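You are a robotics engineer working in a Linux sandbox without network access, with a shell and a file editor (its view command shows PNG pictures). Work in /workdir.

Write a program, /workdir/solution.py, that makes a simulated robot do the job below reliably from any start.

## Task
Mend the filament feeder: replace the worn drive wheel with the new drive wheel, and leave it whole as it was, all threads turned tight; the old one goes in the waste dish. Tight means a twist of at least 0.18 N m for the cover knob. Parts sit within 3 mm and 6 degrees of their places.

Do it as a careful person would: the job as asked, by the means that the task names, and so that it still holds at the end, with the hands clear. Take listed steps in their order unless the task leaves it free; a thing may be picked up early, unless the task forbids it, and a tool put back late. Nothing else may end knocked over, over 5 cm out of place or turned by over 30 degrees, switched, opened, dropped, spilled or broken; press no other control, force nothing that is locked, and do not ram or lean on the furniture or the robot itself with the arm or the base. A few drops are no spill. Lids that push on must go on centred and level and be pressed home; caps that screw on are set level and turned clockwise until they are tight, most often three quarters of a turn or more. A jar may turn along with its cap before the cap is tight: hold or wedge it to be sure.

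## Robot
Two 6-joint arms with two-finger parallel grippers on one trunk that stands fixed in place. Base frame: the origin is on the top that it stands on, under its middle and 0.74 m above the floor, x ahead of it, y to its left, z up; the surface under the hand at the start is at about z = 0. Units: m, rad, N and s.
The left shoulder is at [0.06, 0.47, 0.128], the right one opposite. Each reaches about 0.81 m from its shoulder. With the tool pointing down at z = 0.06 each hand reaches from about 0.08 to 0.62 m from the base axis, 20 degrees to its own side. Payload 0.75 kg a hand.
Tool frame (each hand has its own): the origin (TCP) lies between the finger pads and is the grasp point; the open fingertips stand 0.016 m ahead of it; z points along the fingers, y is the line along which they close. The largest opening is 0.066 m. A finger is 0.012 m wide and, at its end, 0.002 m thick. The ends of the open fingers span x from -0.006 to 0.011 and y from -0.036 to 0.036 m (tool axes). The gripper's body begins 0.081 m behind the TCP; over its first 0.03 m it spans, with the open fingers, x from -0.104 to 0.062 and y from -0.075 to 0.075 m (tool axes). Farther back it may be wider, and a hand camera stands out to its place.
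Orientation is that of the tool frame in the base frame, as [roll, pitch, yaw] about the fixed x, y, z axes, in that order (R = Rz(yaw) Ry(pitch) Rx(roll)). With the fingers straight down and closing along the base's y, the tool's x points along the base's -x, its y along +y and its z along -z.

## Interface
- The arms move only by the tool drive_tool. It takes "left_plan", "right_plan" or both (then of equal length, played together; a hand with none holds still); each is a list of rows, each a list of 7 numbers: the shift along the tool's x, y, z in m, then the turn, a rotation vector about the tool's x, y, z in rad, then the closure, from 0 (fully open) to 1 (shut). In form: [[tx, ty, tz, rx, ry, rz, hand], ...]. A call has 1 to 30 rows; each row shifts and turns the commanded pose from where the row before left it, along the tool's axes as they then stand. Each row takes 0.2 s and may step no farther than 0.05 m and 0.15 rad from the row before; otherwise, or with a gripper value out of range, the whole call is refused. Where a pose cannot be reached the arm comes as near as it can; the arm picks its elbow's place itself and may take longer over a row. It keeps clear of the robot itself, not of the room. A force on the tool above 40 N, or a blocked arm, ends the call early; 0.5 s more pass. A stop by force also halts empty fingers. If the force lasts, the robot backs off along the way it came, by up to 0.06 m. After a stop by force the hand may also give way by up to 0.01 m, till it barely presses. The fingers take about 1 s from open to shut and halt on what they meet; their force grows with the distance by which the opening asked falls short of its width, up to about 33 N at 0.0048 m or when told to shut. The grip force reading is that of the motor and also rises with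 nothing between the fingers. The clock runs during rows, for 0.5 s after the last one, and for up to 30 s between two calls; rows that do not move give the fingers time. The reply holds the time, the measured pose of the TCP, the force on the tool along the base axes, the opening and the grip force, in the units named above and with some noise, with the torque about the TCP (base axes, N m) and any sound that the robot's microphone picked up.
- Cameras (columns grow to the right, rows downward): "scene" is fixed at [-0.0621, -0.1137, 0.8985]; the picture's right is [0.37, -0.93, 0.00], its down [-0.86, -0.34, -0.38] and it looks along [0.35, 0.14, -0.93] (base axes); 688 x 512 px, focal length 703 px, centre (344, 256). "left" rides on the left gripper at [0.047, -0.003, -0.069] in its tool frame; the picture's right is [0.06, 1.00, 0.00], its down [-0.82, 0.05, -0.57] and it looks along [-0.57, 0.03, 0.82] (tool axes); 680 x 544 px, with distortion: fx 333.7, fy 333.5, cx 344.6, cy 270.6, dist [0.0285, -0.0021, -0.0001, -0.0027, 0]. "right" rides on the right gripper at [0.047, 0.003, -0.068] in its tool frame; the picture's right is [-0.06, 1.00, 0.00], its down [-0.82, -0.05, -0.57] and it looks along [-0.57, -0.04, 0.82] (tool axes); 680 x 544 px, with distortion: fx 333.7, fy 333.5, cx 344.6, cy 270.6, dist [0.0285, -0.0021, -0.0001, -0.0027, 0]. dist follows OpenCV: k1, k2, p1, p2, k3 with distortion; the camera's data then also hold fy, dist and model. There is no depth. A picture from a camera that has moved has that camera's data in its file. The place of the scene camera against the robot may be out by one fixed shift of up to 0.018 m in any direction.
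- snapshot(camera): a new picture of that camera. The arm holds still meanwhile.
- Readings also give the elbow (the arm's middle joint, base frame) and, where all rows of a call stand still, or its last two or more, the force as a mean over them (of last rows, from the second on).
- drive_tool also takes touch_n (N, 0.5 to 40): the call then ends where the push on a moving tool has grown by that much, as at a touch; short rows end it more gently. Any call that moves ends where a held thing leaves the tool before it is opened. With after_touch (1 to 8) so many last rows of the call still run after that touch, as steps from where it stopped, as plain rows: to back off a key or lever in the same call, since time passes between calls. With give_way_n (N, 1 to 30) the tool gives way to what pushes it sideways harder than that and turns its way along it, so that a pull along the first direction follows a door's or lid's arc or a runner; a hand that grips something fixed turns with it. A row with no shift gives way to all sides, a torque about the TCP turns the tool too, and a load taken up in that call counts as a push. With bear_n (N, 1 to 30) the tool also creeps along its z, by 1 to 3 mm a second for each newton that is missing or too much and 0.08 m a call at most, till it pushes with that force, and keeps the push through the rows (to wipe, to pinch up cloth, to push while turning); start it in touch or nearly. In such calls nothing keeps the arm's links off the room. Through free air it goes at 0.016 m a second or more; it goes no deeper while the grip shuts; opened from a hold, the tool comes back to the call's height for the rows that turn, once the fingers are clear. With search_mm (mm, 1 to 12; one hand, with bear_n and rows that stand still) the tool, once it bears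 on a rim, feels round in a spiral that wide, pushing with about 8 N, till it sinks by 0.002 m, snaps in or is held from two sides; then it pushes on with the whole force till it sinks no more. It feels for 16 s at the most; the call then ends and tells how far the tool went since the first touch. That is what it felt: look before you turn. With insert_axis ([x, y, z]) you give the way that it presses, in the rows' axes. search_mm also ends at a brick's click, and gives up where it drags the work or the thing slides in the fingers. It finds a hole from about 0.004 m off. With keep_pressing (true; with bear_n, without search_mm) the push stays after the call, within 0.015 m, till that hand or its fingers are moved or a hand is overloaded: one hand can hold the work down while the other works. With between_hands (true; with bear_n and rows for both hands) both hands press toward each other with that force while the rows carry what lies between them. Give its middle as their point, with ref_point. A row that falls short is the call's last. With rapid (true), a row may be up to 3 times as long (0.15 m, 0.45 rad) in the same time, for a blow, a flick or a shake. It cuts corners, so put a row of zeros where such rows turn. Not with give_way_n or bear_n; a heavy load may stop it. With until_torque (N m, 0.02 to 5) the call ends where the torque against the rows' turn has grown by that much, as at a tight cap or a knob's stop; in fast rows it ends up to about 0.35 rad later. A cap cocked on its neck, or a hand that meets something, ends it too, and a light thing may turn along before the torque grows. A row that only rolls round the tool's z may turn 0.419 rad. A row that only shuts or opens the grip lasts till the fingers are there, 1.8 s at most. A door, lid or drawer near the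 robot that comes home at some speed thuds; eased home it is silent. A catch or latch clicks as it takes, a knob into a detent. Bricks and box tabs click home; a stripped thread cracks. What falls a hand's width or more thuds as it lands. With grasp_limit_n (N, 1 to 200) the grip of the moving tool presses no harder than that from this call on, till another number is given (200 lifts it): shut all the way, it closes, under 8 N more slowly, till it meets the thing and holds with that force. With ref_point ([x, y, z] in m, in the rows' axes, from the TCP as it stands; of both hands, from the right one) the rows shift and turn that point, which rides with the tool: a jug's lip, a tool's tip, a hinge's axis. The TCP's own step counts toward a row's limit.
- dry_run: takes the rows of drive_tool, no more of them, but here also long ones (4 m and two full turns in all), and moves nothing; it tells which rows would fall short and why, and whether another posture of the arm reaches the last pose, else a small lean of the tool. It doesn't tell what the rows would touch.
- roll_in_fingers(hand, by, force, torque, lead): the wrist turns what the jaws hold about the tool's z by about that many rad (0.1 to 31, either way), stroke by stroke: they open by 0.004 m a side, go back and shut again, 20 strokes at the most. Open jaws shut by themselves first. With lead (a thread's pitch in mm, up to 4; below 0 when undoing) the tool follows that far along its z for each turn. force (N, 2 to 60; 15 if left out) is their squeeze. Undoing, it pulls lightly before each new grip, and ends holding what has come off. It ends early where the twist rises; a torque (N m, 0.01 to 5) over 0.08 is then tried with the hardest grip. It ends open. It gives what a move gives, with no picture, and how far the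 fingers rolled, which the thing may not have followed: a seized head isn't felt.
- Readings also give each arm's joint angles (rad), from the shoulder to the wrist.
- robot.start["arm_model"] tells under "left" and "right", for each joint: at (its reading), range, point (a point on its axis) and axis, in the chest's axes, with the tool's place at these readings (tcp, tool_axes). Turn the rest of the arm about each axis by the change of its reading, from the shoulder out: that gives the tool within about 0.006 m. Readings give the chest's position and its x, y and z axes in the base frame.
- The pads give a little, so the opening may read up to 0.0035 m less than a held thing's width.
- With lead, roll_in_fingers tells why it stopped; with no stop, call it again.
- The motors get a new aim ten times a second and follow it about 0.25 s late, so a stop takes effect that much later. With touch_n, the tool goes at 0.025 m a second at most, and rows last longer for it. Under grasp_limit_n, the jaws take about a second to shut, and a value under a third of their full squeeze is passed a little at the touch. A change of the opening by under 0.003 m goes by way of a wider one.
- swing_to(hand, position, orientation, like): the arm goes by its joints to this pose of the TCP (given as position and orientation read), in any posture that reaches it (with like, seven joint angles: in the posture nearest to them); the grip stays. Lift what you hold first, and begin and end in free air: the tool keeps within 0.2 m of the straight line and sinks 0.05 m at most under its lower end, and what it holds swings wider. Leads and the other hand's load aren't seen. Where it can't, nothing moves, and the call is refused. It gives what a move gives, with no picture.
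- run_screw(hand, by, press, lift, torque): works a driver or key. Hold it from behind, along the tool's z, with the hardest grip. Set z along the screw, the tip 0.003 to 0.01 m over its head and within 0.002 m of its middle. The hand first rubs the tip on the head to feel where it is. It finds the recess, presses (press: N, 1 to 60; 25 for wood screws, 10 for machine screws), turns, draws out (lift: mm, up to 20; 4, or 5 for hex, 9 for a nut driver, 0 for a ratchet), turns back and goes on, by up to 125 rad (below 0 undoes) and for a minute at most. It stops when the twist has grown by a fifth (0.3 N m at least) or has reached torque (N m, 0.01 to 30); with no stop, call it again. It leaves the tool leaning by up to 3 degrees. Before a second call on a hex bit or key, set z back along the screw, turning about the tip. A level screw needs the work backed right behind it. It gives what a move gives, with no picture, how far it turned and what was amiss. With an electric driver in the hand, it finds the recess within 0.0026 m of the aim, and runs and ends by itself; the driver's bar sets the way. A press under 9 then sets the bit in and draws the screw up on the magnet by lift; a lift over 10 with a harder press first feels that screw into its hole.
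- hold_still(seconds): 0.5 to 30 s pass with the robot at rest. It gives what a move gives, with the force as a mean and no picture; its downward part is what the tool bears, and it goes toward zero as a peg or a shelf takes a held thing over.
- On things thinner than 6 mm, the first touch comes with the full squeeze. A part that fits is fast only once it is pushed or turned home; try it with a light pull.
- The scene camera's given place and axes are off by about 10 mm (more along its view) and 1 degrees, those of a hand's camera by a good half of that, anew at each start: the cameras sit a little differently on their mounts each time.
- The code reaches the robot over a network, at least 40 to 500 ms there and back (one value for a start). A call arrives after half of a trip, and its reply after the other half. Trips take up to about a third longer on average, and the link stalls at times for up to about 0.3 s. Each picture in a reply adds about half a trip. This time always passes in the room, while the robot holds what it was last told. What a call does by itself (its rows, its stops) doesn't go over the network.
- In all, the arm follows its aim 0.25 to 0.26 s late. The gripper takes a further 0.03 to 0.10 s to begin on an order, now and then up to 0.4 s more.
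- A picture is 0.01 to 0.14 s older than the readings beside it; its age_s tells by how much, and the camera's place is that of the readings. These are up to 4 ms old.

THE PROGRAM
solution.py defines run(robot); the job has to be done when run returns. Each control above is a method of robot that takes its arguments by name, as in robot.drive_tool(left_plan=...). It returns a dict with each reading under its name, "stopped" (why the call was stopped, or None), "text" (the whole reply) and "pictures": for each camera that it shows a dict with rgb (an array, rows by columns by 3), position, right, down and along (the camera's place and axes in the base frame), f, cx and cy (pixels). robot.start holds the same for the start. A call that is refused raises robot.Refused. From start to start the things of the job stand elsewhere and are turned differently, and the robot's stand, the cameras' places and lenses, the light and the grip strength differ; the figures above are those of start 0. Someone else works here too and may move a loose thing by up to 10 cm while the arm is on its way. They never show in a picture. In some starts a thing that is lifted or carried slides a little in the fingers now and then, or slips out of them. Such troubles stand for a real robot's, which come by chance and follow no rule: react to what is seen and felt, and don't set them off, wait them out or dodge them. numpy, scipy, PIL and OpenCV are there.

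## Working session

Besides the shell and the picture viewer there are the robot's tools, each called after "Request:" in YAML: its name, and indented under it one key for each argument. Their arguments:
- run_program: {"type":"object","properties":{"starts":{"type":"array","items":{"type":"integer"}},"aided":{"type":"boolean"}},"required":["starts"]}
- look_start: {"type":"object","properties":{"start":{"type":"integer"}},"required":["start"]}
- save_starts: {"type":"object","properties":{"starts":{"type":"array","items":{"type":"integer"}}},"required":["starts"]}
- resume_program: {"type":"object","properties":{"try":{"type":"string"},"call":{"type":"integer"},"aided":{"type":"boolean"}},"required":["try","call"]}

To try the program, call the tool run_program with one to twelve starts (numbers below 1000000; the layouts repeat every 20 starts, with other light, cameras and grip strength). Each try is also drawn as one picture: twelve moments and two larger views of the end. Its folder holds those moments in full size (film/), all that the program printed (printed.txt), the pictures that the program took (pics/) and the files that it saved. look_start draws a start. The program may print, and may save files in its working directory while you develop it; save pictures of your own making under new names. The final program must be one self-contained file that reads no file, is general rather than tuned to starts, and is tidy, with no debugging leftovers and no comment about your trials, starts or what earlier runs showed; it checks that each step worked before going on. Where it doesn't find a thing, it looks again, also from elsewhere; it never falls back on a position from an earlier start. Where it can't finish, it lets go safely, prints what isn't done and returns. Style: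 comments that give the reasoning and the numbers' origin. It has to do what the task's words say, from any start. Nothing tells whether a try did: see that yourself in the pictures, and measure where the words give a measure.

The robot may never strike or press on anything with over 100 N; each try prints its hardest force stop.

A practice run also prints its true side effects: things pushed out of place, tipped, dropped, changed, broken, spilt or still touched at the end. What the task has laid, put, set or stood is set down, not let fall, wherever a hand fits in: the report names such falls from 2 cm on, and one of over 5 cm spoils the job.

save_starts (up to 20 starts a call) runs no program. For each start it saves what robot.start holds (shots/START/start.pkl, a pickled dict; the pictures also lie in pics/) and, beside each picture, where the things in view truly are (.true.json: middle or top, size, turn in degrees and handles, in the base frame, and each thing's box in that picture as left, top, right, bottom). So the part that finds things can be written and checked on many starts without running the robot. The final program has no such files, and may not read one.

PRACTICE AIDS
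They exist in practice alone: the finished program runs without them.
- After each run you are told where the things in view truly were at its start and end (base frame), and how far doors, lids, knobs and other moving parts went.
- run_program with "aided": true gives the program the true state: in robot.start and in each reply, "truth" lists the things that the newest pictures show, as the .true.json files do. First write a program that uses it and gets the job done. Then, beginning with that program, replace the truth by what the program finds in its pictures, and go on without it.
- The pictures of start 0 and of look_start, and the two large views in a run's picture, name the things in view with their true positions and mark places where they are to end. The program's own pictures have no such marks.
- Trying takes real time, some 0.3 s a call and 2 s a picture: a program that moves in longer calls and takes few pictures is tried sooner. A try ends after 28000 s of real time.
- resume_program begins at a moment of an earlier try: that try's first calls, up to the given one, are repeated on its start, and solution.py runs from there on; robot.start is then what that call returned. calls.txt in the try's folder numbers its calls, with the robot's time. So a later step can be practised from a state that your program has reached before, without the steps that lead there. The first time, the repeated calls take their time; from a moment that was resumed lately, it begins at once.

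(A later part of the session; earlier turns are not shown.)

```bash
cd /workdir; sed -n 1,460p src/d_job.py
```

```text
# ------------------------------------------------------------------ the job

TRAVEL = 0.15       # height of the TCP at which hand and load clear the feeder
REACH = 0.55        # level distance from the shoulder up to which a hand works well pointing down
LEAN = np.pi / 6    # up to this lean the gripper's body stays clear of the table
STEEP = np.pi / 4   # and up to this one when it works on top of the feeder
THREAD = 0.006      # the knob runs off its thread this far above the cover
ON_PEGS = 0.008     # a part this near to its seat can only get lower than its pegs by being on them
TWIST = 0.33        # N m: the 0.18 asked for, plus the wrist's friction and the reading's scatter
LIGHT, FIRM = 0.45, 1.0     # how hard the hand presses on the knob while it turns it
PLATE, DECK = 0.013, 0.06   # heights of the feeder's base plate and of the deck under its cover
LOBE = np.pi / 5    # the knob has ten lobes
ALL_ROUND = np.radians(np.arange(0, 360, 12))
FEEDER, TABLE, HAND, WASTE, ASTRAY = "on its seat", "on the table", "in the hand", "in the waste dish", "astray"

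# By how much (m, rad) a guessed pose may be off, for a thing that stands and for one that may lean.
STANDING, LEANING = [0.02, 0.02, 0.006, 0.02, 0.02, 0.2], [0.008, 0.008, 0.008, 0.2, 0.2, 0.2]
# A part in plain sight has over 0.85 of its edges in place. Chance fits stay under 0.8 in a wide
# search, and under 0.7 near one pose.
SURE, LIKELY, FOUND = 0.85, 0.8, 0.7


@cache
def hand_shape(opening):
    """Bodies round the fingers, the camera and the gripper itself, in the tool's frame."""
    fingers = [(x, side * (500 * opening + thick), z) for side in (-1, 1)
               for z, xs, thick in ((16, (-6, 11), 3), (-81, (-20, 34), 33)) for x in xs]
    return [Solid(fingers), block((25, 85), (-25, 25), (-130, -52)), block((-115, 70), (-75, 75), (-300, -81))]


def clearance(poses, things, opening=OPENING):
    """The least distance between the hand, at any of these poses, and these things."""
    points = np.vstack([apply(thing.pose, piece.edges[::2, :3]) for thing in things for piece in thing.shape])
    return min(body.gap_to(apply(inv(T), points)) for T in poses for body in hand_shape(opening))


def approach(T):
    """Both ends of the hand's last stretch toward a grasp."""
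    return [T @ shift(z=-0.04), T]


class Job:
    def __init__(self, robot):
        self.robot = robot
        self.arms = [Arm(robot, side) for side in ("left", "right")]
        self.arm = None         # the arm at work; the other one is parked
        self.held = None        # the part in its fingers
        self.in_hand = None     # that part's pose in the tool's frame
        self.missed = []        # the tool's poses at which a grasp has failed
        self.failures = 0       # how many looks and steps have failed
        self.table = None       # the scene picture with nothing moved yet
        self.scene_shift = np.zeros(3)
        self.rise = 0.0         # height of the knob's foot over the cover
        self.stud = None        # where the knob stood when the hand came to it
        self.tight = False

        wheel = dict(seat=(0, 0, 60.3), free=77, holes=[(0, 0, 0)], pinch=(0, 0, 4), width=16.8, opening=24,
                     turns=[0], grips=range(0, 360, 12), headings=[90, -90])
        self.worn = Part("worn wheel", wheel_shape(9.0), (18, 18, 14.8), [ANY], FEEDER, **wheel)
        self.new = Part("new wheel", wheel_shape(8.7), (18, 18, 14.8), [YELLOW, ANY], TABLE, **wheel)
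        # The lead lets the camera see the feeder past the held cover's end.
        self.cover = Part("cover", cover_shape(), (80, 52, 8), [TEAL], FEEDER, seat=(0, 0, 78), free=99.5,
                          holes=[(*STUD, 0), (*PIN, 0), (-PIN[0], PIN[1], 0)], pinch=(0, -0.9, 1.5), lead=7,
                          width=51.6, opening=64.6, turns=[-4, 0, 4, 176, 180, 184], grips=[0, 180], headings=[0, 180])
        self.knob = Part("knob", knob_shape(), (27, 27, 13.3), [YELLOW], FEEDER, seat=(*STUD, 86), free=99.5,
                         holes=[(0, 0, 0)], pinch=(0, 0, 5.5), width=25.4, opening=38.4,
                         turns=range(0, 36, 6), grips=range(0, 360, 36), headings=range(0, 360, 12))
        self.parts = [self.worn, self.new, self.cover, self.knob]
        self.feeder = Thing("feeder", None, (108, 88, 100))
        self.waste = Thing("waste dish", dish_shape(22), (120, 100, 22), [RED])
        self.spares = Thing("spares dish", dish_shape(13), (120, 100, 13), [GREEN])
        self.pole = Thing("pole", pole_shape(), (120, 120, 500))    # the robot's trunk
        self.pole.pose = np.eye(4)
        self.bare_feeder = feeder_shape()
        self.put(self.new, TABLE)

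    def put(self, part, place):
        """Note where a part is now, and what the feeder then looks like."""
        part.place, self.held = place, part if place == HAND else None
        self.feeder.shape = list(self.bare_feeder)
        if FEEDER in (self.worn.place, self.new.place):
            self.feeder.shape += wheel_shape(8.85, 60.3)
        if self.cover.place == FEEDER:
            self.feeder.shape += cover_shape(78)
        if self.knob.place == FEEDER:
            self.feeder.shape.append(cylinder(*STUD, (86, 105), 14.5, drawn=False))

    def lying(self, but=None):
        """The things known to stand on the table."""
        things = [self.pole, self.feeder, self.waste, self.spares]
        things += [part for part in self.parts if part.place in (TABLE, WASTE)]
        return [thing for thing in things if thing.pose is not None and thing is not but]

    def seat_of(self, part, rise=0.0):
        return self.feeder.pose @ shift(*part.seat) @ shift(z=rise)

    # ---- getting about

    def merit(self, poses, things, opening=OPENING):
        """Rate the hand's poses: first by reach and 3 mm of room, then by more room and an easy wrist."""
        room = clearance(poses, things, opening)
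        strain, overreach = max(map(self.arm.strain, poses)), max(map(self.arm.overreach, poses))
        return 100 * (min(room - 0.003, 0) - overreach) - 10 * (strain > 1) + min(room, 0.03) - 0.006 * strain

    def travel(self, goal):
        """Rise to the travel height and go over to a pose's place, round the pole."""
        arm = self.arm

        def aloft(T):
            return arm.within_reach(shift(z=max(0, TRAVEL - T[2, 3])) @ T)

        if arm.pose[2, 3] < TRAVEL - 0.01:
            arm.move(aloft(arm.pose))
        route = [aloft(goal)]
        if clearance(arm.between(arm.pose, route[0]), [self.pole]) < 0.02:
            hub = (0.23, np.sign(arm.shoulder[1]) * 0.1, TRAVEL)    # the hand can turn all round there
            wrists = [np.clip(arm.wrist_at(T), -2.5, 2.5) + arm.bearing(hub) - arm.bearing(T[:3, 3])
                      for T in (arm.pose, goal)]
            route = [hanging(hub, arm.bearing(hub) - np.clip(wrist, -WRIST, WRIST)) for wrist in wrists] + route
        for T in route:
            arm.move(T, 0.035)

    def hover(self, place):
        """Go to above a place, or as near to it as pole and reach allow, and open empty fingers wide.

        After a failure the camera looks from another side.
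        """
        arm, wrist = self.arm, (0, 1.5, -1.5)[self.failures % 3]
        place = place[:2] * max(1, 0.13 / norm(place[:2]))
        poses = [arm.within_reach(hanging((*place, TRAVEL), heading)) for heading in ALL_ROUND]
        self.travel(max(poses, key=lambda T: self.merit([T], [self.pole]) - 0.005 * abs(arm.wrist_at(T) - wrist)))
        if not self.held and arm.closure > 0.1:
            arm.grip(OPENING)

    def park(self):
        """Take the arm to its own side, out of the other's way and out of the scene picture."""
        side = np.sign(self.arm.shoulder[1])
        self.travel(hanging((0.3, side * 0.47, 0.16), -side * 0.8))

    def use(self, arm):
        if self.arm not in (arm, None):
            self.park()
        self.arm = arm

    def nearest_arm(self, place):
        return min(self.arms, key=lambda arm: arm.span(place))

    def carrier(self, start, goal):
        """The arm for a way: one that reaches both ends, else the one that reaches the first."""
        arms = [arm for arm in self.arms if max(arm.span(start), arm.span(goal)) < REACH]
        return min(arms, key=lambda arm: arm.span(goal)) if arms else self.nearest_arm(start)

    # ---- looking

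    def overview(self):
        """A scene picture, with the dishes' places brought up to date from it."""
        view = View(self.robot.snapshot(camera="scene")["pictures"]["scene"])
        view.pose = shift(*self.scene_shift) @ view.pose
        self.sight_dishes(view)
        return view

    def look(self):
        """A hand picture with the fingers and their load masked; the load is measured on the way."""
        arm = self.arm
        view = arm.look()
        if self.held:
            self.check_hold()
            self.sight_load(view)
            view.block_out(apply(arm.pose @ self.in_hand, corners_of(self.held.shape)))
        for side in (-1, 1):
            view.block_out(apply(arm.pose, finger_corners(arm.width, side)))
        return view

    def lookouts(self, near):
        """Pictures of the whole table: the scene camera's, then the hands' from all over, nearest first."""
        self.park()
        yield self.overview()
        spots = [np.array([x, y, 0]) for x in (0.17, 0.33) for y in (-0.27, -0.09, 0.09, 0.27)]
        for spot in sorted(spots, key=lambda spot: norm(spot - near)):
            if not self.held:
                self.use(self.nearest_arm(spot))
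            self.hover(spot)
            view = self.look()
            self.sight_dishes(view)
            yield view

    def at_hand(self, pose):
        """Whether a place is on the work table, within the arms' reach."""
        x, y, _ = place = pose[:3, 3]
        return x > -0.05 and abs(y) < 0.45 and np.hypot(x, y) > 0.065 and self.nearest_arm(place).span(place) < 0.7

    def sight_dishes(self, view):
        for dish in (self.waste, self.spares):
            dish.pose = next(filter(self.at_hand, dish.candidates(view)), dish.pose)

    def holds(self):
        return self.held is not None and self.arm.width > self.held.width - 0.004

    def check_hold(self):
        if not self.holds():
            raise Trouble(f"the {self.held.name} has left the fingers")

    def sight_load(self, view):
        """Measure the held part, which may have slid or swung between the pads."""
        tool, part, spread = self.arm.pose, self.held, [0.005] * 3 + [0.1] * 3
        fit = match(view, [tool @ self.in_hand], part.shape, 0.004, spread)
        if fit[1] < 0.75:
            slid = [tool @ shift(z=out) @ tipped(self.in_hand, turn([0, swing, 0]), np.array([0, 0, TIP / 2]))
                    for swing in np.radians(range(-90, 91, 10)) for out in (-0.004, 0, 0.004)]
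            guesses = [T for pose in slid for T in turned(pose, part.turns)]
            fit = best_of([fit, match(view, guesses, part.shape, 0.006, spread)])
        print(f"  in hand {part.name} {fit[1]:.2f}", self.arm.gap(self.in_hand, inv(tool) @ fit[0]) * [1e3, 1e3, 1e3, 57, 57, 57])
        if fit[1] > 0.65:
            self.in_hand = inv(tool) @ fit[0]

    def calibrate(self):
        """Measure the hand camera's place with the pale table behind the dark fingers."""
        arm, side, fits = self.arm, np.sign(self.arm.shoulder[1]), []
        for heading in (1.1, 1.7, 0.5):
            self.travel(hanging((0.26, side * 0.47, TRAVEL), -side * heading))
            arm.move(shift(z=-0.04) @ arm.pose)
            fits.append(arm.find_mount())
            if fits[-1][1] > SURE:
                break
        arm.mount, share = best_of(fits)
        print("  mount", [fit[1] for fit in fits], arm.gap(arm.stated_mount, arm.mount) * 1000)
        if share < 0.5:
            raise Trouble(f"the {arm.side} camera does not show its fingers")

    def survey(self):
        """Measure both hand cameras, and find the feeder, the dishes and the new wheel."""
        for arm in self.arms:
            self.use(arm)
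            self.calibrate()
        self.park()
        self.table = self.overview()
        self.feeder.pose = self.closed_feeder(self.table)
        if self.feeder.pose is None:
            self.seek_feeder()
        seen = self.feeder.pose[:3, 3]
        self.use(self.nearest_arm(seen))
        self.seek_feeder()
        # The scene camera is out by a fixed shift of a few centimetres at the most.
        if norm(self.feeder.pose[:3, 3] - seen) < 0.05:
            self.scene_shift = self.feeder.pose[:3, 3] - seen
        self.table.pose = shift(*self.scene_shift) @ self.table.pose
        self.sight_dishes(self.table)
        self.new.pose = next(iter(self.likely_places(self.new, self.table)), None)
        print("  scene shift", self.scene_shift)

    # ---- finding the feeder

    def closed_feeder(self, view):
        """The feeder's pose by the colours of its cover and knob, or None."""
        for cover in filter(self.at_hand, self.cover.candidates(view, 0.078)):
            for knob in self.knob.candidates(view, 0.086):
                x, y = apply(inv(cover), knob[:3, 3])[:2]
                if abs(x) < 0.01 and 0.01 < abs(y) < 0.03:
                    return cover @ standing((0, 0, -0.078), np.pi * (y > 0))
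        return None

    def sight_feeder(self, view, span, level):
        """Measure the feeder. With `level`, it also tells by how much the arm's readings are out."""
        arm, feeder = self.arm, self.feeder
        guess = shift(z=-feeder.pose[2, 3]) @ feeder.pose
        spread = [0.02, 0.02, 0.02, 0.06, 0.06, 0.15] if level else [0.02, 0.02, 0.002, 0.003, 0.003, 0.1]
        least = 0.05 if self.held is self.cover and not level else 0.25

        def enough(T, share, margin=0.0):
            # Glare takes many of its edges; but a poor fit that has strayed may have caught on the wrong ones.
            strayed = norm(arm.gap(guess, T) / ([0.003] * 3 + [0.03] * 3)) > 1
            return share > (0.65 if strayed else 0.45) + margin

        T, share = match(view, [guess], feeder.shape, 0.004, spread, least)
        print(f"  feeder {level} {share:.2f}", arm.gap(feeder.pose, T) * [1e3, 1e3, 1e3, 57, 57, 57])
        if not enough(T, share, 0.2):
            wider = match(view, turned(guess, np.radians(range(-20, 21, 4))), feeder.shape, span, spread, 2 * least)
            T, share = best_of([(T, share), wider])
            print(f"  feeder wide {share:.2f}", arm.gap(feeder.pose, T) * [1e3, 1e3, 1e3, 57, 57, 57])
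        if not enough(T, share):
            return False
        if level:
            T = inv(view.pose) @ T
            arm.level_by(T)
            view.pose = arm.camera
            T = view.pose @ T
        feeder.pose = upright(T, 0.085)
        return True

    def check_feeder(self, level=False):
        """Measure the feeder from close by. Under the held cover too little of it may show."""
        view = self.look()
        if self.held is self.cover:
            self.sight_feeder(view, 0.008, False)
        elif not self.sight_feeder(view, 0.025, level):
            raise Trouble("the feeder is not where it was")
        return view

    def visit_feeder(self):
        """Look for the feeder at its last place: from above, or from beside if the cover is in the way."""
        if self.held is self.cover:
            over = self.cover.grasp(self.seat_of(self.cover, 0.055), self.heading_at_feeder(self.cover))
            self.travel(max((over @ shift(y=y) for y in (-0.085, 0.085)), key=lambda T: self.merit([T], [self.pole])))
        else:
            self.hover(self.feeder.pose[:3, 3])
        return self.sight_feeder(self.look(), 0.055, True)

    def seek_feeder(self):
        feeder = self.feeder
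        if feeder.pose is not None and self.visit_feeder():
            return
        for view in self.lookouts((0.25, 0, 0) if feeder.pose is None else feeder.pose[:3, 3]):
            pose = self.closed_feeder(view)
            if pose is None and feeder.pose is not None:
                T, share = match(view, turned(feeder.pose, np.radians(range(-90, 91, 6))), feeder.shape, 0.12,
                                 [0.02, 0.02, 0.002, 0.003, 0.003, 0.1])
                pose = upright(T, 0) if share > 0.5 else None
            if pose is not None:
                feeder.pose = pose
                if self.visit_feeder():
                    return
        raise Trouble("the feeder was not found")

    def seated(self, part, view):
        """Measure a part that should be on its seat; tell whether it is."""
        knob = part is self.knob
        guesses = turned(self.seat_of(part, self.rise * knob), part.turns if knob else [0])
        T, share = match(view, guesses, part.shape, 0.004, [0.002, 0.002, 0.01, 0.03, 0.03, 0.3])
        T = inv(self.seat_of(part)) @ T
        print(f"  seated {part.name} {share:.2f}", T[:3, 3] * 1000, np.degrees(T[:2, 2]), np.degrees(yaw_of(T)).round(1))
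        # One picture tells a height to about 2 mm.
        if share < 0.6 or norm(T[:2, 3]) > 0.003 or T[2, 3] > 0.0035 + THREAD * knob or tilt_of(T) > 0.07:
            return False
        part.pose = self.seat_of(part, T[2, 3]) @ standing((0, 0, 0), yaw_of(T))
        if knob:
            self.rise = T[2, 3]
        return True

    # ---- finding loose parts

    def has_room(self, part, T):
        """Whether a part can be at this pose: not in another part's place, nor in the feeder but on its own peg."""
        middle = apply(T, part.middle)
        if any(other.gap_to(middle) < 0.012 for other in self.parts if other in self.lying(but=part)):
            return False
        local = apply(inv(self.feeder.pose), middle)
        return norm((local - part.seat)[:2]) < 0.008 or min(piece.gap_to(local) for piece in self.feeder.shape) > 0.002

    def likely_places(self, part, view):
        """Where a loose part may be by its colour. One that has gone astray may also lie on the feeder."""
        feeder = view.silhouette(apply(self.feeder.pose, corners_of(self.feeder.shape)), 6)
        places = part.candidates(view, 0.002, 2.2, feeder)
        if part.place == ASTRAY:
            for z in (PLATE, 0.086 if self.cover.place == FEEDER else DECK):
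                places = [T for T in part.candidates(view, z, 2.2) if self.feeder.gap_to(T[:3, 3]) == 0] + places
        return [T for T in places if self.at_hand(T) and self.has_room(part, T)]

    def sight(self, part, view, searches, enough):
        """Measure a loose part by the best of these searches (guesses, span, spread); tell whether it was found."""
        def fits():
            for guesses, span, spread in searches:
                height = apply(guesses[0], part.middle)[2]
                bare = view.without(self.feeder.shape, self.feeder.pose, height + 0.025)
                T, share = match(bare, guesses, part.shape, span, spread, 0.65)
                # A smaller round thing nearer to the camera looks alike, and so do the two wheels but for the brass.
                risen = apply(T, part.middle)[2] - height
                yellow = view.share_of(YELLOW, apply(T, corners_of(part.shape))) > 0.15
                print(f"   try {share:.2f}", apply(T, part.middle) * 1000, round(np.degrees(tilt_of(T))), round(risen * 1000), round(view.share_of(YELLOW, apply(T, corners_of(part.shape))), 2)) if share > 0.65 else 0
                if abs(risen) < 0.018 and yellow == (YELLOW in part.hues) and self.has_room(part, T):
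                    yield T, share

        T, share = best_of(fits())
        print(f"  sight {part.name} {share:.2f}", T is not None and self.arm.gap(part.pose, T) * [1e3, 1e3, 1e3, 57, 57, 57])
        if share > enough:
            # The arm's readings lean by up to 6 degrees, so what leans by less than twice that stands.
            part.pose = upright(part.facing_up(T), part.size[2]) if tilt_of(T) < 0.2 else T
        return share > enough

    def by_feeder(self, part):
        return part.place == ASTRAY and self.feeder.gap_to(part.pose[:3, 3]) < 0.03

    def look_at(self, part):
        """A hand picture. The feeder is measured first if the part may lie on it."""
        view, before = self.look(), self.feeder.pose
        if self.by_feeder(part) and self.sight_feeder(view, 0.025, True):
            part.pose = self.feeder.pose @ inv(before) @ part.pose
        return view

    def follow(self, part, span):
        """Measure a loose part afresh near its last pose. One that leans may have settled or rolled a little."""
        view, leans = self.look_at(part), tilt_of(part.pose) > 0.01
        if self.sight(part, view, [([part.pose], span, LEANING if leans else STANDING)], FOUND):
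            return
        settled = [tipped(part.pose, turn(angles), apply(part.pose, part.middle))
                   for angles in product((0, -0.25, 0.25), repeat=3)]
        if not (leans and self.sight(part, view, [(settled, span, LEANING)], LIKELY)):
            raise Trouble(f"the {part.name} is not where it was")

    def visit(self, part):
        """Look for a loose part from above its last place; tell whether it was found."""
        self.hover(part.pose[:3, 3])
        view = self.look_at(part)
        self.sight_dishes(view)
        # Beyond 0.35 m a wheel is under 17 pixels wide, and any speck fits it.
        places = [T for T in self.likely_places(part, view) if norm(T[:3, 3] - view.pose[:3, 3]) < 0.35]
        places = places[:8] + [upright(part.facing_up(part.pose), 0)]
        if self.by_feeder(part):
            places += [self.seat_of(part)]
            if ANY in part.hues:    # a wheel's colour is lost among the shadows there: try the whole deck
                places += [self.feeder.pose @ shift(0.016 * x, 0.017 * y, DECK)
                           for x in range(-2, 3) for y in (-1, 0, 1)]
        stands = [(turned(T, part.turns), 0.008, STANDING) for T in places]
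        leans = [(part.postures(T), 0.008, LEANING) for T in places]
        return self.sight(part, view, stands, SURE) or self.sight(part, view, stands + leans, LIKELY)

    def seek(self, part):
        """Find a loose part, and note what kind of place it is in."""
        def places():
            yield from [part.pose] * 3 * (part.pose is not None)
            for view in self.lookouts((self.feeder if part.pose is None else part).pose[:3, 3]):
                for pose in self.likely_places(part, view)[:2]:
                    self.use(self.nearest_arm(pose[:3, 3]))
                    yield pose

        for part.pose in places():
            if self.visit(part):
                part.pose = part.facing_up(part.pose)
                return self.put(part, self.place_of(part))
            self.failures += 1
        raise Trouble(f"the {part.name} was not found")

    def place_of(self, part):
        middle = apply(part.pose, part.middle)
        if middle[2] < 0.045:
            in_dish = part is self.worn and self.waste.pose is not None and self.waste.gap_to(middle) == 0
            return WASTE if in_dish else TABLE
        if norm(middle - apply(self.seat_of(part), part.middle)) < 0.015:
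            self.put(part, FEEDER)
            view = self.look()
            if self.sight_feeder(view, 0.025, True) and self.seated(part, view):
                return FEEDER
        return ASTRAY

    # ---- taking

    def heading_at_feeder(self, part, lean=0.0):
        return max(part.headings,
                   key=lambda heading: self.merit(approach(part.grasp(self.seat_of(part), heading, lean)), [self.pole]))

    def best_grip(self, part):
        """Heading and lean of the hand for a loose part: along the part's axis, as far as there is room.

        The knob is taken from its top; for the others either end will do.
        """
        wanted = self.heading_at_feeder(part)

        def merit(grip):
            T = part.grasp(part.pose, *grip)
```

```bash
cd /workdir; sed -n 461,910p src/d_job.py
```

```text
            tried = sum(norm(Arm.gap(T, old) / ([0.01] * 3 + [0.4] * 3)) < 1 for old in self.missed)
            askew = (dip_of if part is self.knob else tilt_of)(inv(part.pose) @ T)
            return (self.merit(approach(T), self.lying(but=part), part.opening)
                    - 0.2 * askew - 0.1 * tried - 0.04 * (part is self.cover and grip[0] != wanted))

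        grips = [grip for grip in product(part.grips, LEAN * np.array([0, -0.5, 0.5, -1, 1]))
                 if tilt_of(part.grasp(part.pose, *grip)) < LEAN + 0.1]
        if not grips:
            raise Trouble(f"the {part.name} leans too steeply to be taken")
        return max(grips, key=merit)

    def close_on(self, part, grip, measure):
        """Come down round a part, measuring it afresh at each height, and shut the fingers on it."""
        arm = self.arm

        def grasp(height):
            return part.grasp(part.pose, *grip) @ shift(z=-height)

        self.travel(grasp(0.04))
        arm.grip(part.opening)
        for height in (0.04, 0.018, 0.006):
            arm.move(grasp(height))
            measure(height)
        self.missed.append(grasp(0))
        arm.move(grasp(0))
        print("  grasp miss", np.degrees(grip).round(), arm.gap(grasp(0), arm.pose) * [1e3, 1e3, 1e3, 57, 57, 57])
        self.take_hold(part)
        self.missed.pop()

    def take_hold(self, part):
        arm = self.arm
        if abs(arm.grip(0) - part.width) > 0.003:
            raise Trouble(f"the fingers missed the {part.name}")
        print("  width", arm.width)
        hand = arm.pose @ frame(turn([np.pi, 0, 0]))    # its z axis points from the part to the hand
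        self.in_hand = inv(arm.pose) @ hand @ part.facing_up(inv(hand) @ part.pose)
        # The fingers centre it, and since they hold it, it is near their tips.
        middle = apply(self.in_hand, part.middle)
        tips = middle.clip([-part.lead - 0.006, 0, 0.005], [-part.lead + 0.006, 0, TIP + 0.002])
        self.in_hand = shift(*tips - middle) @ self.in_hand
        self.put(part, HAND)

    def pull_off(self, part):
        """Draw the held part straight up off its pegs, watching that the feeder stays behind."""
        arm = self.arm
        top, before = arm.pose, self.misplacement(part)[1]
        for rise in (0.004, 0.010, part.free - part.seat[2] + 0.008):
            arm.move(shift(z=rise) @ top, 0.004)
            print("  pulled", arm.gap(top, arm.pose) * 1000, arm.width, arm.reply[arm.side + "_force"])
            self.check_feeder()
            if rise > 0.008 and self.misplacement(part)[1] < before + 0.002:
                arm.move(top, 0.004)
                self.let_go(part, FEEDER)
                raise Trouble(f"the {part.name} does not come off")

    def take_off(self, part, lean=0.0):
        def measure(height):
            self.check_feeder(level=height > 0.01)
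            part.pose = self.seat_of(part)

        part.pose = self.seat_of(part)
        self.close_on(part, (self.heading_at_feeder(part, lean), lean), measure)
        self.pull_off(part)

    def take_loose(self, part):
        self.close_on(part, self.best_grip(part), lambda height: self.follow(part, 0.025 if height > 0.02 else 0.006))

    def pick_up(self, part, goal):
        if part.pose is not None:
            self.use(self.carrier(part.pose[:3, 3], goal))
        self.seek(part)
        place, on_feeder = part.pose[:3, 3], part.place == ASTRAY
        if part.place not in (TABLE, ASTRAY) or part is not self.due():
            return      # it has turned up where it may stay
        if self.arm.span(place) > REACH and self.arm is not self.nearest_arm(place):
            return      # it has turned up on the other arm's side
        self.take_loose(part)
        if on_feeder:
            self.pull_off(part)

    # ---- putting down

    def holding(self, place, heading):
        """The tool's pose that has the held part upright with its foot at this place.

        The hand leans by 30 degrees at the most. A wheel that was taken lying then still
        leans as much, well short of the 50 at which it would fall on its side again.
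        """
        T = standing(place, heading - heading_of(inv(self.in_hand))) @ inv(self.in_hand)
        axis = np.cross(T[:3, 2], [0, 0, -1])
        return tipped(T, turn(max(0, dip_of(T) - LEAN) * axis / (norm(axis) + 1e-9)), place + self.held.middle)

    def free_spot(self, part, arms):
        """Bare table that these arms reach, with room for the part and for the hand."""
        spots = np.array([(x, y, 0) for x in np.arange(0.1, 0.4, 0.01) for y in np.arange(-0.34, 0.35, 0.01)])
        radius = norm(part.size[:2]) / 2
        wanted = 0.035 if dip_of(self.in_hand) < 1 else 0.1     # a leaning hand needs more, and its part may roll
        spans = np.array([norm(spots[:, :2] - arm.shoulder[:2], axis=1) for arm in arms])
        room = np.min([thing.gap_to(spots) - radius for thing in self.lying(but=part)]
                      + [norm(spots - self.feeder.pose[:3, 3], axis=1) - 0.11, norm(spots, axis=1) - 0.16], axis=0)
        # The scene picture shows the table's edge, and whatever else may lie about.
        _, saturation, brightness = self.table.tints
        bare = (saturation < 0.2) & (brightness > 0.5) & (self.table.clear > 0)
        rim = spots[:, None] + ring(0, 0, 0, radius + 0.6 * wanted, 16)
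        share = bare[self.table.index(self.table.pixel(apply(inv(self.table.pose), rim)))].mean(1)
        merit = (np.minimum(room, wanted) + 0.1 * share - (spans.max(0) > REACH - 0.005)
                 - 0.03 * np.abs(spans - 0.36).max(0) - 0.03 * norm(spots - self.feeder.pose[:3, 3], axis=1))
        print("  spot", spots[merit.argmax()], "room", room[merit.argmax()], "bare", share[merit.argmax()])
        return spots[merit.argmax()]

    def set_down(self, part, spot, place):
        arm = self.arm

        def merit(heading):
            return self.merit([self.holding(spot, heading)], self.lying(), part.opening)

        # If there is a choice, the hand should also be able to take it again from the other side.
        heading = max(ALL_ROUND, key=lambda heading: merit(heading) + 0.02 * merit(heading + np.pi))
        self.travel(self.holding(spot, heading))
        arm.move(self.holding(spot + [0, 0, 0.04], heading))
        view = self.look()
        print("  red", view.share_of(RED, ring(*spot, 0.03, 12)))
        if place == WASTE and view.share_of(RED, ring(*spot, 0.03, 12)) < 0.6:
            raise Trouble("the waste dish is not where it was")
        arm.move(self.holding(spot + [0, 0, 0.012], heading), 0.01)
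        if not arm.lower(0.03):
            raise Trouble(f"there was nothing under the {part.name}")
        print("  set down", (arm.pose @ self.in_hand)[:3, 3], arm.upthrust)
        self.let_go(part, TABLE)
        arm.move(shift(z=0.04) @ arm.pose)
        self.follow(part, 0.01)
        self.put(part, place)

    def let_go(self, part, place):
        self.check_hold()
        part.pose = self.arm.pose @ self.in_hand
        if tilt_of(part.pose) < np.arctan2(*part.size[1:]):     # it leans too little to fall on its side
            part.pose = upright(part.pose, part.middle[2])
        self.arm.release(part.opening)
        self.put(part, place)

    def put_aside(self, part, arms):
        self.overview()
        self.set_down(part, self.free_spot(part, arms), TABLE)

    def discard(self, part):
        self.overview()
        if self.waste.pose is None and all(self.waste.pose is None for _ in self.lookouts(self.feeder.pose[:3, 3])):
            raise Trouble("the waste dish was not found")
        self.hover(self.waste.pose[:3, 3])
        self.sight_dishes(self.look())
        self.set_down(part, self.waste.pose[:3, 3] + [0, 0, 0.004], WASTE)      # its floor is 4 mm thick

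    # ---- putting on

    def well_held(self, part):
        """Whether the held part can go on with the hand nearly upright, and at a heading that has room."""
        turn_left = heading_of(inv(self.in_hand)) - self.heading_at_feeder(part)
        return tilt_of(self.in_hand) < 0.2 and (part is not self.cover or np.cos(turn_left) > 0)

    def misplacement(self, part):
        """How far the held part's holes are from their pegs, and its foot above its seat."""
        T = inv(self.seat_of(part)) @ self.arm.pose @ self.in_hand
        print("  offset", T[:3, 3] * 1000, np.degrees(T[:2, 2]), np.degrees(yaw_of(T)).round(1))
        return norm((apply(T, part.holes) - part.holes)[:, :2], axis=1).max(), T[2, 3]

    def slip_on(self, part):
        """Bring the held part's holes over their pegs and lower it till it rests."""
        arm, heading = self.arm, self.heading_at_feeder(part)
        top, rest = part.free - part.seat[2], THREAD * (part is self.knob)

        def at(height):
            spin = 0 if part is self.cover else heading - heading_of(inv(self.in_hand))
            return self.seat_of(part, height) @ standing((0, 0, 0), spin) @ inv(self.in_hand)

        def measure(level=False):
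            self.check_feeder(level)
            return self.misplacement(part)

        if part is self.cover:
            self.seek_feeder()
        self.travel(at(top + 0.03))
        for _ in range(3):
            for gap in (0.03, 0.018, 0.01):
                arm.move(at(top + gap), 0.012)
                measure(level=gap > 0.015)
            for gap in (0.006, 0.005, 0.004, 0.004):
                arm.move(at(top + gap), least=LEAST_FINE_STEP)
                aside, height = measure()
                if aside < 0.001:       # the pegs' tapers guide it in from there
                    break
            for push in range(4):
                touched = arm.lower(max(0, height) + 0.004)
                aside, height = measure()
                if height < -0.006:
                    raise Trouble(f"there was nothing under the {part.name}")
                if height < rest + 0.004:
                    if touched and aside < ON_PEGS:
                        return
                elif height < top - 0.004:      # it has jammed on its way down: set it straight
                    arm.move(at(height), touching=True)
                elif push == 0:
                    # On the peg's taper a push is enough, and circling there would drag the feeder about.
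                    if arm.bear() < 0.003:
                        arm.bear(search_mm=4)
                    aside, height = self.misplacement(part)
                else:
                    break
            self.pull_off(part)
        raise Trouble(f"the {part.name} would not go on")

    def fit(self, part):
        self.slip_on(part)
        self.let_go(part, FEEDER)
        self.rise = THREAD
        self.arm.move(shift(z=0.025) @ self.arm.pose, 0.01)
        if not self.seated(part, self.check_feeder()):
            raise Trouble(f"the {part.name} is not on its seat")

    # ---- the knob

    def over_knob(self, heading, height=0.0):
        """The hand's pose round the knob. When that is down it stays higher, lest a fingertip catch the cover."""
        return self.knob.grasp(self.seat_of(self.knob, max(self.rise, 0.002) + height), heading)

    def plan_stroke(self):
        """The headings, against the feeder, between which the wrist works the knob: half a turn where there is room."""
        def sweep(first):
            return [self.over_knob(first + LOBE * k) for k in np.arange(-0.5, lobes + 0.6, 0.5)]

        for lobes in (5, 4, 3):
            first = max(ALL_ROUND, key=lambda first: self.merit(sweep(first), [self.pole]))
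            poses = sweep(first)
            if clearance(poses, [self.pole]) > 0.008 and all(abs(self.arm.wrist_at(T)) < WRIST for T in poses):
                break
        return first, first + LOBE * lobes

    def measure_knob(self, level=False):
        if not self.seated(self.knob, self.check_feeder(level)):
            raise Trouble("the knob is not on its stud")

    def reach_knob(self, heading):
        self.travel(self.over_knob(heading))
        self.arm.grip(self.knob.opening)
        for height in (0.03, 0.014, 0.005, 0):
            self.arm.move(self.over_knob(heading, height))
            self.measure_knob(level=height > 0.01)
        self.stud = self.knob.pose[:2, 3]

    def grip_knob(self):
        """Shut the fingers with each pad across two lobes: so the grip is firmest and turns nothing by itself."""
        arm, knob = self.arm, self.knob
        heading = yaw_of(knob.pose) + LOBE * round((heading_of(arm.pose) - yaw_of(knob.pose)) / LOBE)
        # A hand that is slightly off centre walks the feeder away grip by grip, so it aims a little back.
        back = np.clip(0.2 * (self.stud - knob.pose[:2, 3]), -0.0012, 0.0012)
        goal = shift(*back) @ self.over_knob(heading - yaw_of(self.feeder.pose))
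        arm.settle(goal)
        print("  centred", arm.gap(goal, arm.pose) * [1e3, 1e3, 1e3, 57, 57, 57])
        if abs(arm.grip(0) - knob.width) > 0.003:
            raise Trouble("the fingers missed the knob")

    def turn_knob(self, angle, pace, press, **options):
        """Grip the knob and turn it; tell whether it went all the way.

        The hand presses meanwhile: the feeder turns along unless it is held down.
        """
        arm = self.arm
        self.grip_knob()
        arm.press(press)
        print("  pressed", arm.reply[arm.side + "_force"], arm.width)
        return arm.roll(angle, pace, **options)

    def spin_knob(self, angle):
        """Turn the knob unless it binds, as it may at either end of its thread; tell whether it ran freely.

        Near those ends the stroke is slow: a fast one runs on for 0.35 rad after a stop, feeder and all.
        """
        pace = 0.4 if 0.0016 < self.rise < THREAD - 0.001 else 0.11
        return self.turn_knob(angle, pace, LIGHT, until_torque=0.1)

    def regrip_knob(self, heading):
        """Open, turn the wrist back to this heading, and tell how far the knob has risen since the last look."""
        arm, before = self.arm, self.rise
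        arm.release(self.knob.opening)
        print("  released", (arm.pose[2, 3] - self.over_knob(heading)[2, 3]) * 1000, arm.width)
        if (sunk := self.over_knob(heading)[2, 3] - arm.pose[2, 3]) > 0.003:
            arm.move(shift(z=sunk) @ arm.pose)
        if lobes := round((arm.wrist_at(self.over_knob(heading)) - arm.wrist_at(arm.pose)) / LOBE):
            arm.roll(lobes * LOBE)
        self.measure_knob()
        return self.rise - before

    def unscrew(self):
        """Undo the knob till a full turn, which is 1 mm on its thread, raises it no more; then lift it off."""
        (first, last), rises = self.plan_stroke(), []
        full_turn = int(np.ceil(1.9 * np.pi / (last - first)))
        self.reach_knob(first)
        free = False
        while len(rises) < full_turn or self.rise < THREAD - 0.002 or sum(rises[-full_turn:]) > 0.0004:
            if len(rises) > 12 * full_turn:
                raise Trouble("the knob does not come off its thread")
            tight = not free and self.rise < 0.002
            free = self.turn_knob(-2 * LOBE, 0.1, FIRM) if tight else self.spin_knob(first - last)
            rises.append(self.regrip_knob(first))
        self.grip_knob()
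        self.take_hold(self.knob)
        self.pull_off(self.knob)

    def screw(self):
        """Run the knob down and tighten it. If it doesn't run, it comes off for a new start."""
        (first, last), rises = self.plan_stroke(), []
        self.reach_knob(last)
        while len(rises) < 6 or sum(rises[-6:]) < -0.0006:
            free = self.spin_knob(last - first)
            rises.append(self.regrip_knob(last))
            if not free and self.rise < 0.002:
                return self.tighten(last)
        return self.unscrew() if self.rise > THREAD / 2 else self.turn_over()

    def turn_over(self):
        """Take off a knob that spins on the cover: its thread takes from one face only, and it is upside down.

        Twice the hand takes it leaning one way and sets it down leaning the other. The first time
        tips it by 75 degrees, past the 64 at which it falls on its rim; the second sets it upright.
        """
        knob = self.knob
        self.take_off(knob, STEEP)
        self.in_hand = knob.flipped(self.in_hand)
        self.put_aside(knob, [self.arm])
        self.take_loose(knob)

    def tighten(self, heading):
        """Twist the knob till, in a fresh grip, it stands the full twist and hardly turns."""
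        knob = self.knob
        for _ in range(8):
            before = inv(self.feeder.pose) @ knob.pose
            # Pads that start on a crest slip by up to 20 degrees before they lie flat and catch.
            reached = not self.turn_knob(0.55, 0.025, FIRM, until_torque=TWIST)
            self.regrip_knob(heading)
            gained = (yaw_of(before) - yaw_of(inv(self.feeder.pose) @ knob.pose) + 0.15) % LOBE - 0.15
            print("  turned", np.degrees(gained).round(1))
            if reached and gained < 0.06:
                self.tight = True
                return
        raise Trouble("the knob does not get tight")

    # ---- the order of work

    def due(self):
        """The part to be dealt with next, or None when the job is done."""
        order = [part for part in self.parts if part.place in (HAND, ASTRAY)]
        if self.new.place != FEEDER:
            order += [part for part in (self.knob, self.cover, self.worn) if part.place == FEEDER]
            order += [self.new if self.worn.place == WASTE else self.worn]
        else:
            order += [self.cover if self.cover.place != FEEDER else None if self.tight else self.knob]
        return order[0]

    def advance(self, part):
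        """Take a part one step farther."""
        goal = (self.waste if part is self.worn and self.waste.pose is not None else self.feeder).pose[:3, 3]
        going_on = part is self.new or self.new.place == FEEDER
        if part.place in (TABLE, ASTRAY):
            self.pick_up(part, goal)
        elif part.place == FEEDER:
            self.use(self.carrier(self.feeder.pose[:3, 3], goal))
            if part is not self.knob:
                self.take_off(part)
            elif going_on:
                self.screw()
            else:
                self.unscrew()
        elif self.arm.span(goal) > REACH and self.arm is not self.nearest_arm(goal):
            self.put_aside(part, self.arms)     # the other arm takes it on from there
        elif part is self.worn:
            self.discard(part)
        elif going_on and self.well_held(part):
            self.fit(part)
        else:
            self.put_aside(part, [self.arm])

    def free_hand(self):
        """Make it safe to move off. A part that is down on its pegs may have caught there, so it is left there."""
        arm, part = self.arm, self.held
        if part and not self.holds():
            x, y = apply(arm.pose @ self.in_hand, part.middle)[:2]
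            part.pose = standing((x, y, 0), yaw_of(arm.pose @ self.in_hand))
            self.put(part, ASTRAY)
        elif part:
            aside, height = self.misplacement(part)
            if aside < ON_PEGS and height < part.free - part.seat[2] - 0.004:
                self.let_go(part, FEEDER)
        if not self.held and arm.closure == 1:
            arm.release(arm.width + 0.01)

    def recover(self, part):
        """Get clear after a step with this part has failed, and take nothing about it for granted."""
        self.free_hand()
        if part.place in (HAND, FEEDER):
            self.seek_feeder()
        if part.place == FEEDER:
            part.pose = self.seat_of(part)
            self.put(part, ASTRAY)

    def mend(self):
        """Work step by step. Thirteen steps do the job; the rest are there for hand-overs and troubles."""
        self.survey()
        failed, troubles = None, []
        for _ in range(50):
            try:
                if failed:
                    self.recover(failed)
                failed = self.due()
                if failed is None:
                    return
                self.advance(failed)
                failed = None
            except Trouble as trouble:
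                self.failures += 1
                troubles.append(str(trouble))
                if troubles.count(str(trouble)) > 5:    # that often, it is no longer chance
                    raise
                print(f"Trouble: {trouble}.")
        raise Trouble("too many steps have failed")

    def leave(self):
        """End with empty hands, clear of the work."""
        with suppress(Trouble):
            self.free_hand()
            if self.held:
                self.put_aside(self.held, [self.arm])
        with suppress(Trouble):
            self.park()

    def undone(self):
        goals = {self.worn: WASTE, self.new: FEEDER, self.cover: FEEDER, self.knob: FEEDER}
        items = [f"the {part.name} is not {goal}" for part, goal in goals.items() if part.place != goal]
        return items + ["the knob has not been tightened"] * (not self.tight)


def run(robot):
    job = Job(robot)
    try:
        job.mend()
    except Trouble as trouble:
        print(f"Giving up: {trouble}.")
    job.leave()
    print("Not done: " + "; ".join(job.undone()) + "." if job.undone() else "Done.")
```

```bash
cd /workdir; cat rp.py rp1.py sp.py ed.py drop_test.py build.sh src/z_dev.py; ls runs | tail -30
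```

```text
"""offline replay helpers for a clean run's pictures"""
import glob,os,json,sys,pickle,numpy as np
from PIL import Image
np.set_printoptions(precision=3,suppress=True,linewidth=170)
def code(quiet=False,src='src'):
    ns={'print':lambda *a,**k:None} if quiet else {}
    exec(compile(''.join(open(src+'/'+f).read() for f in('a_base.py','b_arm.py','c_things.py','d_job.py')),'solution.py','exec'),ns);return ns
def pics_of(run):
    calls=[l.split() for l in open(f'runs/{run}/calls.txt')]
    snaps=[c for c in calls if len(c)>3 and c[3]=='snapshot']
    pics=[p for p in sorted(glob.glob(f'runs/{run}/pics/*.png'),key=lambda p:int(os.path.basename(p).split('_')[0])) if not os.path.basename(p).startswith('000')]
    return {int(c[0]):p for c,p in zip(snaps[len(snaps)-len(pics):],pics)}
def pic(p):
    j=json.load(open(p[:-4]+'.json'));j['rgb']=np.array(Image.open(p).convert('RGB'));return j
class Fake:
    class Refused(Exception):pass
    def __init__(s,run,ns):
        s.start=pickle.load(open('shots/0/start.pkl','rb'));s.d=pics_of(run);s.ns=ns;s.job=ns['Job'](s)
    def at(s,n,width=0.066):
        s.p=pic(s.d[n]);side=s.d[n].split('_')[-1][:-4]
        if side!='scene':
            a=s.job.arm=s.job.arms[side=='right'];a.reading=s.ns['View'](s.p).pose@np.linalg.inv(a.stated_mount);a.width=width
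    def snapshot(s,camera):return {'pictures':{camera:s.p}}
from rp import *
ns=code();globals().update({k:v for k,v in ns.items() if k[0]!='_'})
F=Fake('051_start744',ns);J=F.job;print({n:os.path.basename(p) for n,p in F.d.items() if n<22 or 220<n<262})
for n in (3,8):
    F.at(n);J.arm.mount,s=J.arm.find_mount();print(J.arm.side,s)
F.at(11);J.table=J.overview();J.feeder.pose=J.closed_feeder(J.table);print('spares',J.spares.pose,'waste',J.waste.pose[:3,3])
F.at(14);J.sight_feeder(J.look(),0.055,True);print(J.arm.error,J.feeder.pose[:3,3])
F.at(154,0.0646);J.put(J.knob,TABLE);J.knob.pose=standing((.292,-.023,0));J.sight_feeder(J.look(),0.025,True);print(J.arm.error,J.feeder.pose[:3,3])
J.put(J.cover,TABLE);J.put(J.worn,WASTE);J.put(J.new,FEEDER);J.worn.pose=standing((.2,-.27,.004))
J.cover.pose=standing((.107,.164,.012),np.radians(22));J.hover=lambda p:None
def show(t):print('>>',t,apply(J.cover.pose,J.cover.middle)*1000,'tilt',np.degrees(J.cover.pose[:2,2]),'yaw',np.degrees(yaw_of(J.cover.pose)).round(),'hand',J.arm.pose[:3,3]*1000,np.degrees(tilt_of(J.arm.pose)).round())
for v,fs in((260,(264,266,268)),(277,(283,285)),(290,(296,)),(301,(307,)),(312,(318,)),(323,(329,))):
    F.at(v);print('visit',v,J.visit(J.cover));show(v);print('   grip',np.degrees(J.best_grip(J.cover)),'spares',J.spares.pose is not None)
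    for k,n in enumerate(fs):
        F.at(n,0.0646)
        try:J.follow(J.cover,0.025 if k==0 else 0.006)
        except Trouble as t:print(t)
        show(n)
"""sp.py SRC [cut]: where knob and cover would be put, for every recorded table picture; true room to the dishes"""
from rp import *
from multiprocessing import Pool
src=sys.argv[1];cut=len(sys.argv)>2
ns=code(True,src);globals().update({k:v for k,v in ns.items() if k[0]!='_' and k!='print'})
def truth(l):
    t={}
    for s in sorted(map(int,os.listdir('shots'))):
        if s%20==l:
            for f in glob.glob(f'shots/{s}/pics/*.true.json'):
                j=json.load(open(f))
                for o in (j if isinstance(j,list) else j.get('things',j.get('truth'))): t.setdefault(o['name'],o)
    return t
TR={l:truth(l) for l in range(20)}
def pose(o):
    c=o.get('centre',o.get('middle'));return standing((c[0],c[1],0),np.radians(o['yaw']))
runs={}
for r in sorted(os.listdir('runs')):
    if int(r[:3])>=20 and os.path.exists(f'runs/{r}/calls.txt'):
        try:d=pics_of(r)
        except Exception:continue
        s=[n for n,p in d.items() if 'scene' in p and n<25]
        if s: runs[int(r.split('start')[1])]=(r,s[0])
def one(st):
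    r,n=runs[st];t=TR[st%20];F=Fake(r,ns);J=F.job;F.at(n);out=[]
    view=View(F.p);seen=J.closed_feeder(view)
    if seen is None:return [(st,'nofeeder')]
    fd=pose(t['filament feeder']);sh=fd[:3,3]-seen[:3,3]
    dishes=[]
    for nm in('waste dish','spares dish'):
        D=Thing(nm,None,(120,100,13));D.pose=pose(t[nm]);dishes.append(D)
    for frac in ([None] if not cut else [-.03,0,.03,.06]):
        J=ns['Job'](F);J.feeder.pose=fd;J.table=v=View(F.p);v.pose=shift(*sh)@v.pose
        if frac is not None:   # cut the picture off across the spares dish
            ys,xs=np.mgrid[:512,:688];g=v.on_level(np.c_[xs.ravel(),ys.ravel()],0).reshape(512,688,3)
            u=dishes[1].pose[:3,3]-fd[:3,3];u=yaw_turn(np.random.RandomState(st).uniform(-.6,.6))@u/norm(u)
            v.clear[(g-dishes[1].pose[:3,3])@u>-frac]=0
        J.sight_dishes(v);J.new.pose=pose(t['new drive wheel']);J.in_hand=frame(turn([np.pi,0,0]))@frame(turn([np.pi,0,0]))
        J.in_hand=np.diag([1.,-1,-1,1]);res=[]
        for part in(J.knob,J.cover):
            arm=J.carrier(fd[:3,3],fd[:3,3]);s=J.free_spot(part,[arm]);part.pose=standing(s);J.put(part,TABLE)
            res+=[round(1000*(min(D.gap_to(s) for D in dishes)-norm(part.size[:2])/2)),s[:2].round(2).tolist()]
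        err=None if J.spares.pose is None else round(1000*norm(J.spares.pose[:2,3]-dishes[1].pose[:2,3]))
        out.append((st,frac,J.waste.pose is not None,err,*res))
    return out
if __name__=='__main__':
    R=[x for o in Pool(4).map(one,sorted(runs)) for x in o]
    pickle.dump(R,open('my/sp.pkl','wb'))
    ok=[x for x in R if len(x)>2];print(len(R),len(ok),'waste unknown',sum(not x[2] for x in ok),'spares unknown',sum(x[3] is None for x in ok))
    print('room<0:',sum(min(x[4],x[6])<0 for x in ok),'room<10:',sum(min(x[4],x[6])<10 for x in ok))
    for x in R:
        if len(x)==2 or min(x[4],x[6])<(10 if not cut else 0) or (not cut and(x[3] is None or x[3]>15 or not x[2])):print(x)
class Ed:
    def __init__(s,p):s.p='/workdir/src/'+p;s.s=open(s.p).read()
    def sub(s,a,b,n=1):
        assert s.s.count(a)>=1,a
        assert n!=1 or s.s.count(a)==1,('ambiguous',a)
        s.s=s.s.replace(a,b);return s
    def cut(s,a,b,new):
        i=s.s.index(a);j=s.s.index(b,i) if b else len(s.s);s.s=s.s[:i]+new+s.s[j:];return s
    def save(s):open(s.p,'w').write(s.s)

def TEST(self):
    import os
    arm=self.arm;part=self.held;seed=int.from_bytes(os.urandom(4),'big');rng=np.random.default_rng(seed)
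    off=rng.normal(size=2);off*=rng.uniform(0.0012,0.005)/norm(off);up=rng.uniform(0,0.03)
    print('seed',seed,off,up)
    arm.move(shift(*off,up)@arm.pose);self.look()
    arm.grip(part.width+0.005);arm.width=0
    failed=part
    for _ in range(8):
        try:
            if failed: self.recover(failed)
            failed=self.due()
            print('next',failed.name,failed.place)
            if failed is not part or (part.place==FEEDER and _>0): break
            self.advance(failed);failed=None
        except Trouble as t: print(f'Trouble: {t}.')
    self.park();r=self.robot.snapshot(camera='scene')
#!/bin/sh
# usage: build.sh [REPLAY tuple]
cat src/a_base.py src/b_arm.py src/c_things.py src/d_job.py > solution.py
echo "REPLAY=${1:-None}" >> solution.py
cat src/z_dev.py >> solution.py
python3 -m py_compile solution.py


import pickle as _pk, os as _os, time as _time, copy as _copy
_run=run
def _pack(out):
    o=dict(out)
    if o.get('pictures'): o['pictures']={k:dict(p,rgb=cv2.imencode('.png',p['rgb'])[1]) for k,p in o['pictures'].items()}
    return o
def _unpack(out):
    o=dict(out)
    if o.get('pictures'): o['pictures']={k:dict(p,rgb=cv2.imdecode(p['rgb'],1)) for k,p in o['pictures'].items()}
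    return o
_THINGS=('worn','new','cover','knob','feeder','waste','spares')
def _state(j):
    plain=lambda o,skip=():{k:_copy.deepcopy(v) for k,v in vars(o).items() if k not in skip and isinstance(v,(np.ndarray,float,int,str,bool,np.generic,type(None)))}
    return dict(arms=[plain(a) for a in j.arms],things={n:{k:v for k,v in plain(getattr(j,n)).items() if k in('pose','place')} for n in _THINGS},
                job=plain(j,('arm','held')),arm=j.arms.index(j.arm) if j.arm else None,table=dict(plain(j.table),img=j.table.img.astype(np.uint8)))
def _restore(j,st):
    for a,d in zip(j.arms,st['arms']): vars(a).update(d)
    for n,d in st['things'].items(): vars(getattr(j,n)).update({k:FEEDER if isinstance(v,str) and v=='on the feeder' else v for k,v in d.items()})
    vars(j).update(st['job']);j.arm=None if st['arm'] is None else j.arms[st['arm']]
    j.table=View.__new__(View);vars(j.table).update(st['table']);j.table.img=j.table.img.astype(np.float32)
    p=([p for p in j.parts if p.place==HAND]+[j.new])[0];j.put(p,p.place)
class _Spy:
    def __init__(s,r):
        s.r=r;s.Refused=r.Refused;s.n=0;s.start=r.start
        if REPLAY:
            s.start=_unpack(_pk.load(open('/workdir/runs/%s/states.pkl'%REPLAY[0],'rb'))['start']);s.n=_N[0]=REPLAY[1]
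        _LOG.append(('start',_pack(s.start)));_STATES['start']=_LOG[0][1]
    def __getattr__(s,k):
        def f(**kw):
            s.n+=1;_N[0]=s.n
            out=getattr(s.r,k)(**kw);_LOG.append(('call',s.n,k,kw,_pack(out)))
            for ln in out.get('text','').split('\n'):
                if ln and not ln.startswith(('left_','right_','time_s','chest','left joints','right joints','stops so far')) and k!='snapshot': print('   >',ln[:300])
            return out
        return f
_LOG=[];_N=[0];_STATES={}
_look=Arm.look
def _l(self):
    v=_look(self)
    _LOG.append(('look',_N[0],self.side,dict(pose=self.pose,mount=self.mount,reading=self.reading,width=self.width)))
    return v
Arm.look=_l
_advance=Job.advance
def _a(self,part):
    _STATES[_N[0]]=_state(self);print("STEP",part.name,part.place)
    return _advance(self,part)
Job.advance=_a
_survey=Job.survey
def _s(self):
    if not REPLAY: return _survey(self)
    _restore(self,_pk.load(open('/workdir/runs/%s/states.pkl'%REPLAY[0],'rb'))[REPLAY[1]])
    for a in self.arms:
        if a.side+'_position' in self.robot.r.start: a.note(self.robot.r.start)
    if 'TEST' in globals(): TEST(self);raise SystemExit
Job.survey=_s
_print=print
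_DEV=[]
def print(*a,**k):
    if not _DEV: _DEV.append(open('dev.txt','w',buffering=1))
    _print('[%d]'%_N[0],*a,file=_DEV[0])
    if a and isinstance(a[0],str) and not a[0].startswith((' ','STEP','mount','scene')): _print('[%d]'%_N[0],*a,**k)
def run(robot):
    np.set_printoptions(precision=2, suppress=True, linewidth=160)
    try: _run(_Spy(robot))
    finally: _pk.dump(_LOG,open('log.pkl','wb'));_pk.dump(_STATES,open('states.pkl','wb'))
049_start706
049_start707
049_start708
049_start709
049_start710
049_start711
050_start712
050_start713
050_start714
050_start715
050_start716
050_start717
050_start718
050_start719
050_start720
050_start728
050_start731
050_start739
051_start741
051_start742
051_start743
051_start744
051_start745
051_start746
051_start747
051_start748
051_start749
051_start750
051_start753
051_start759
```

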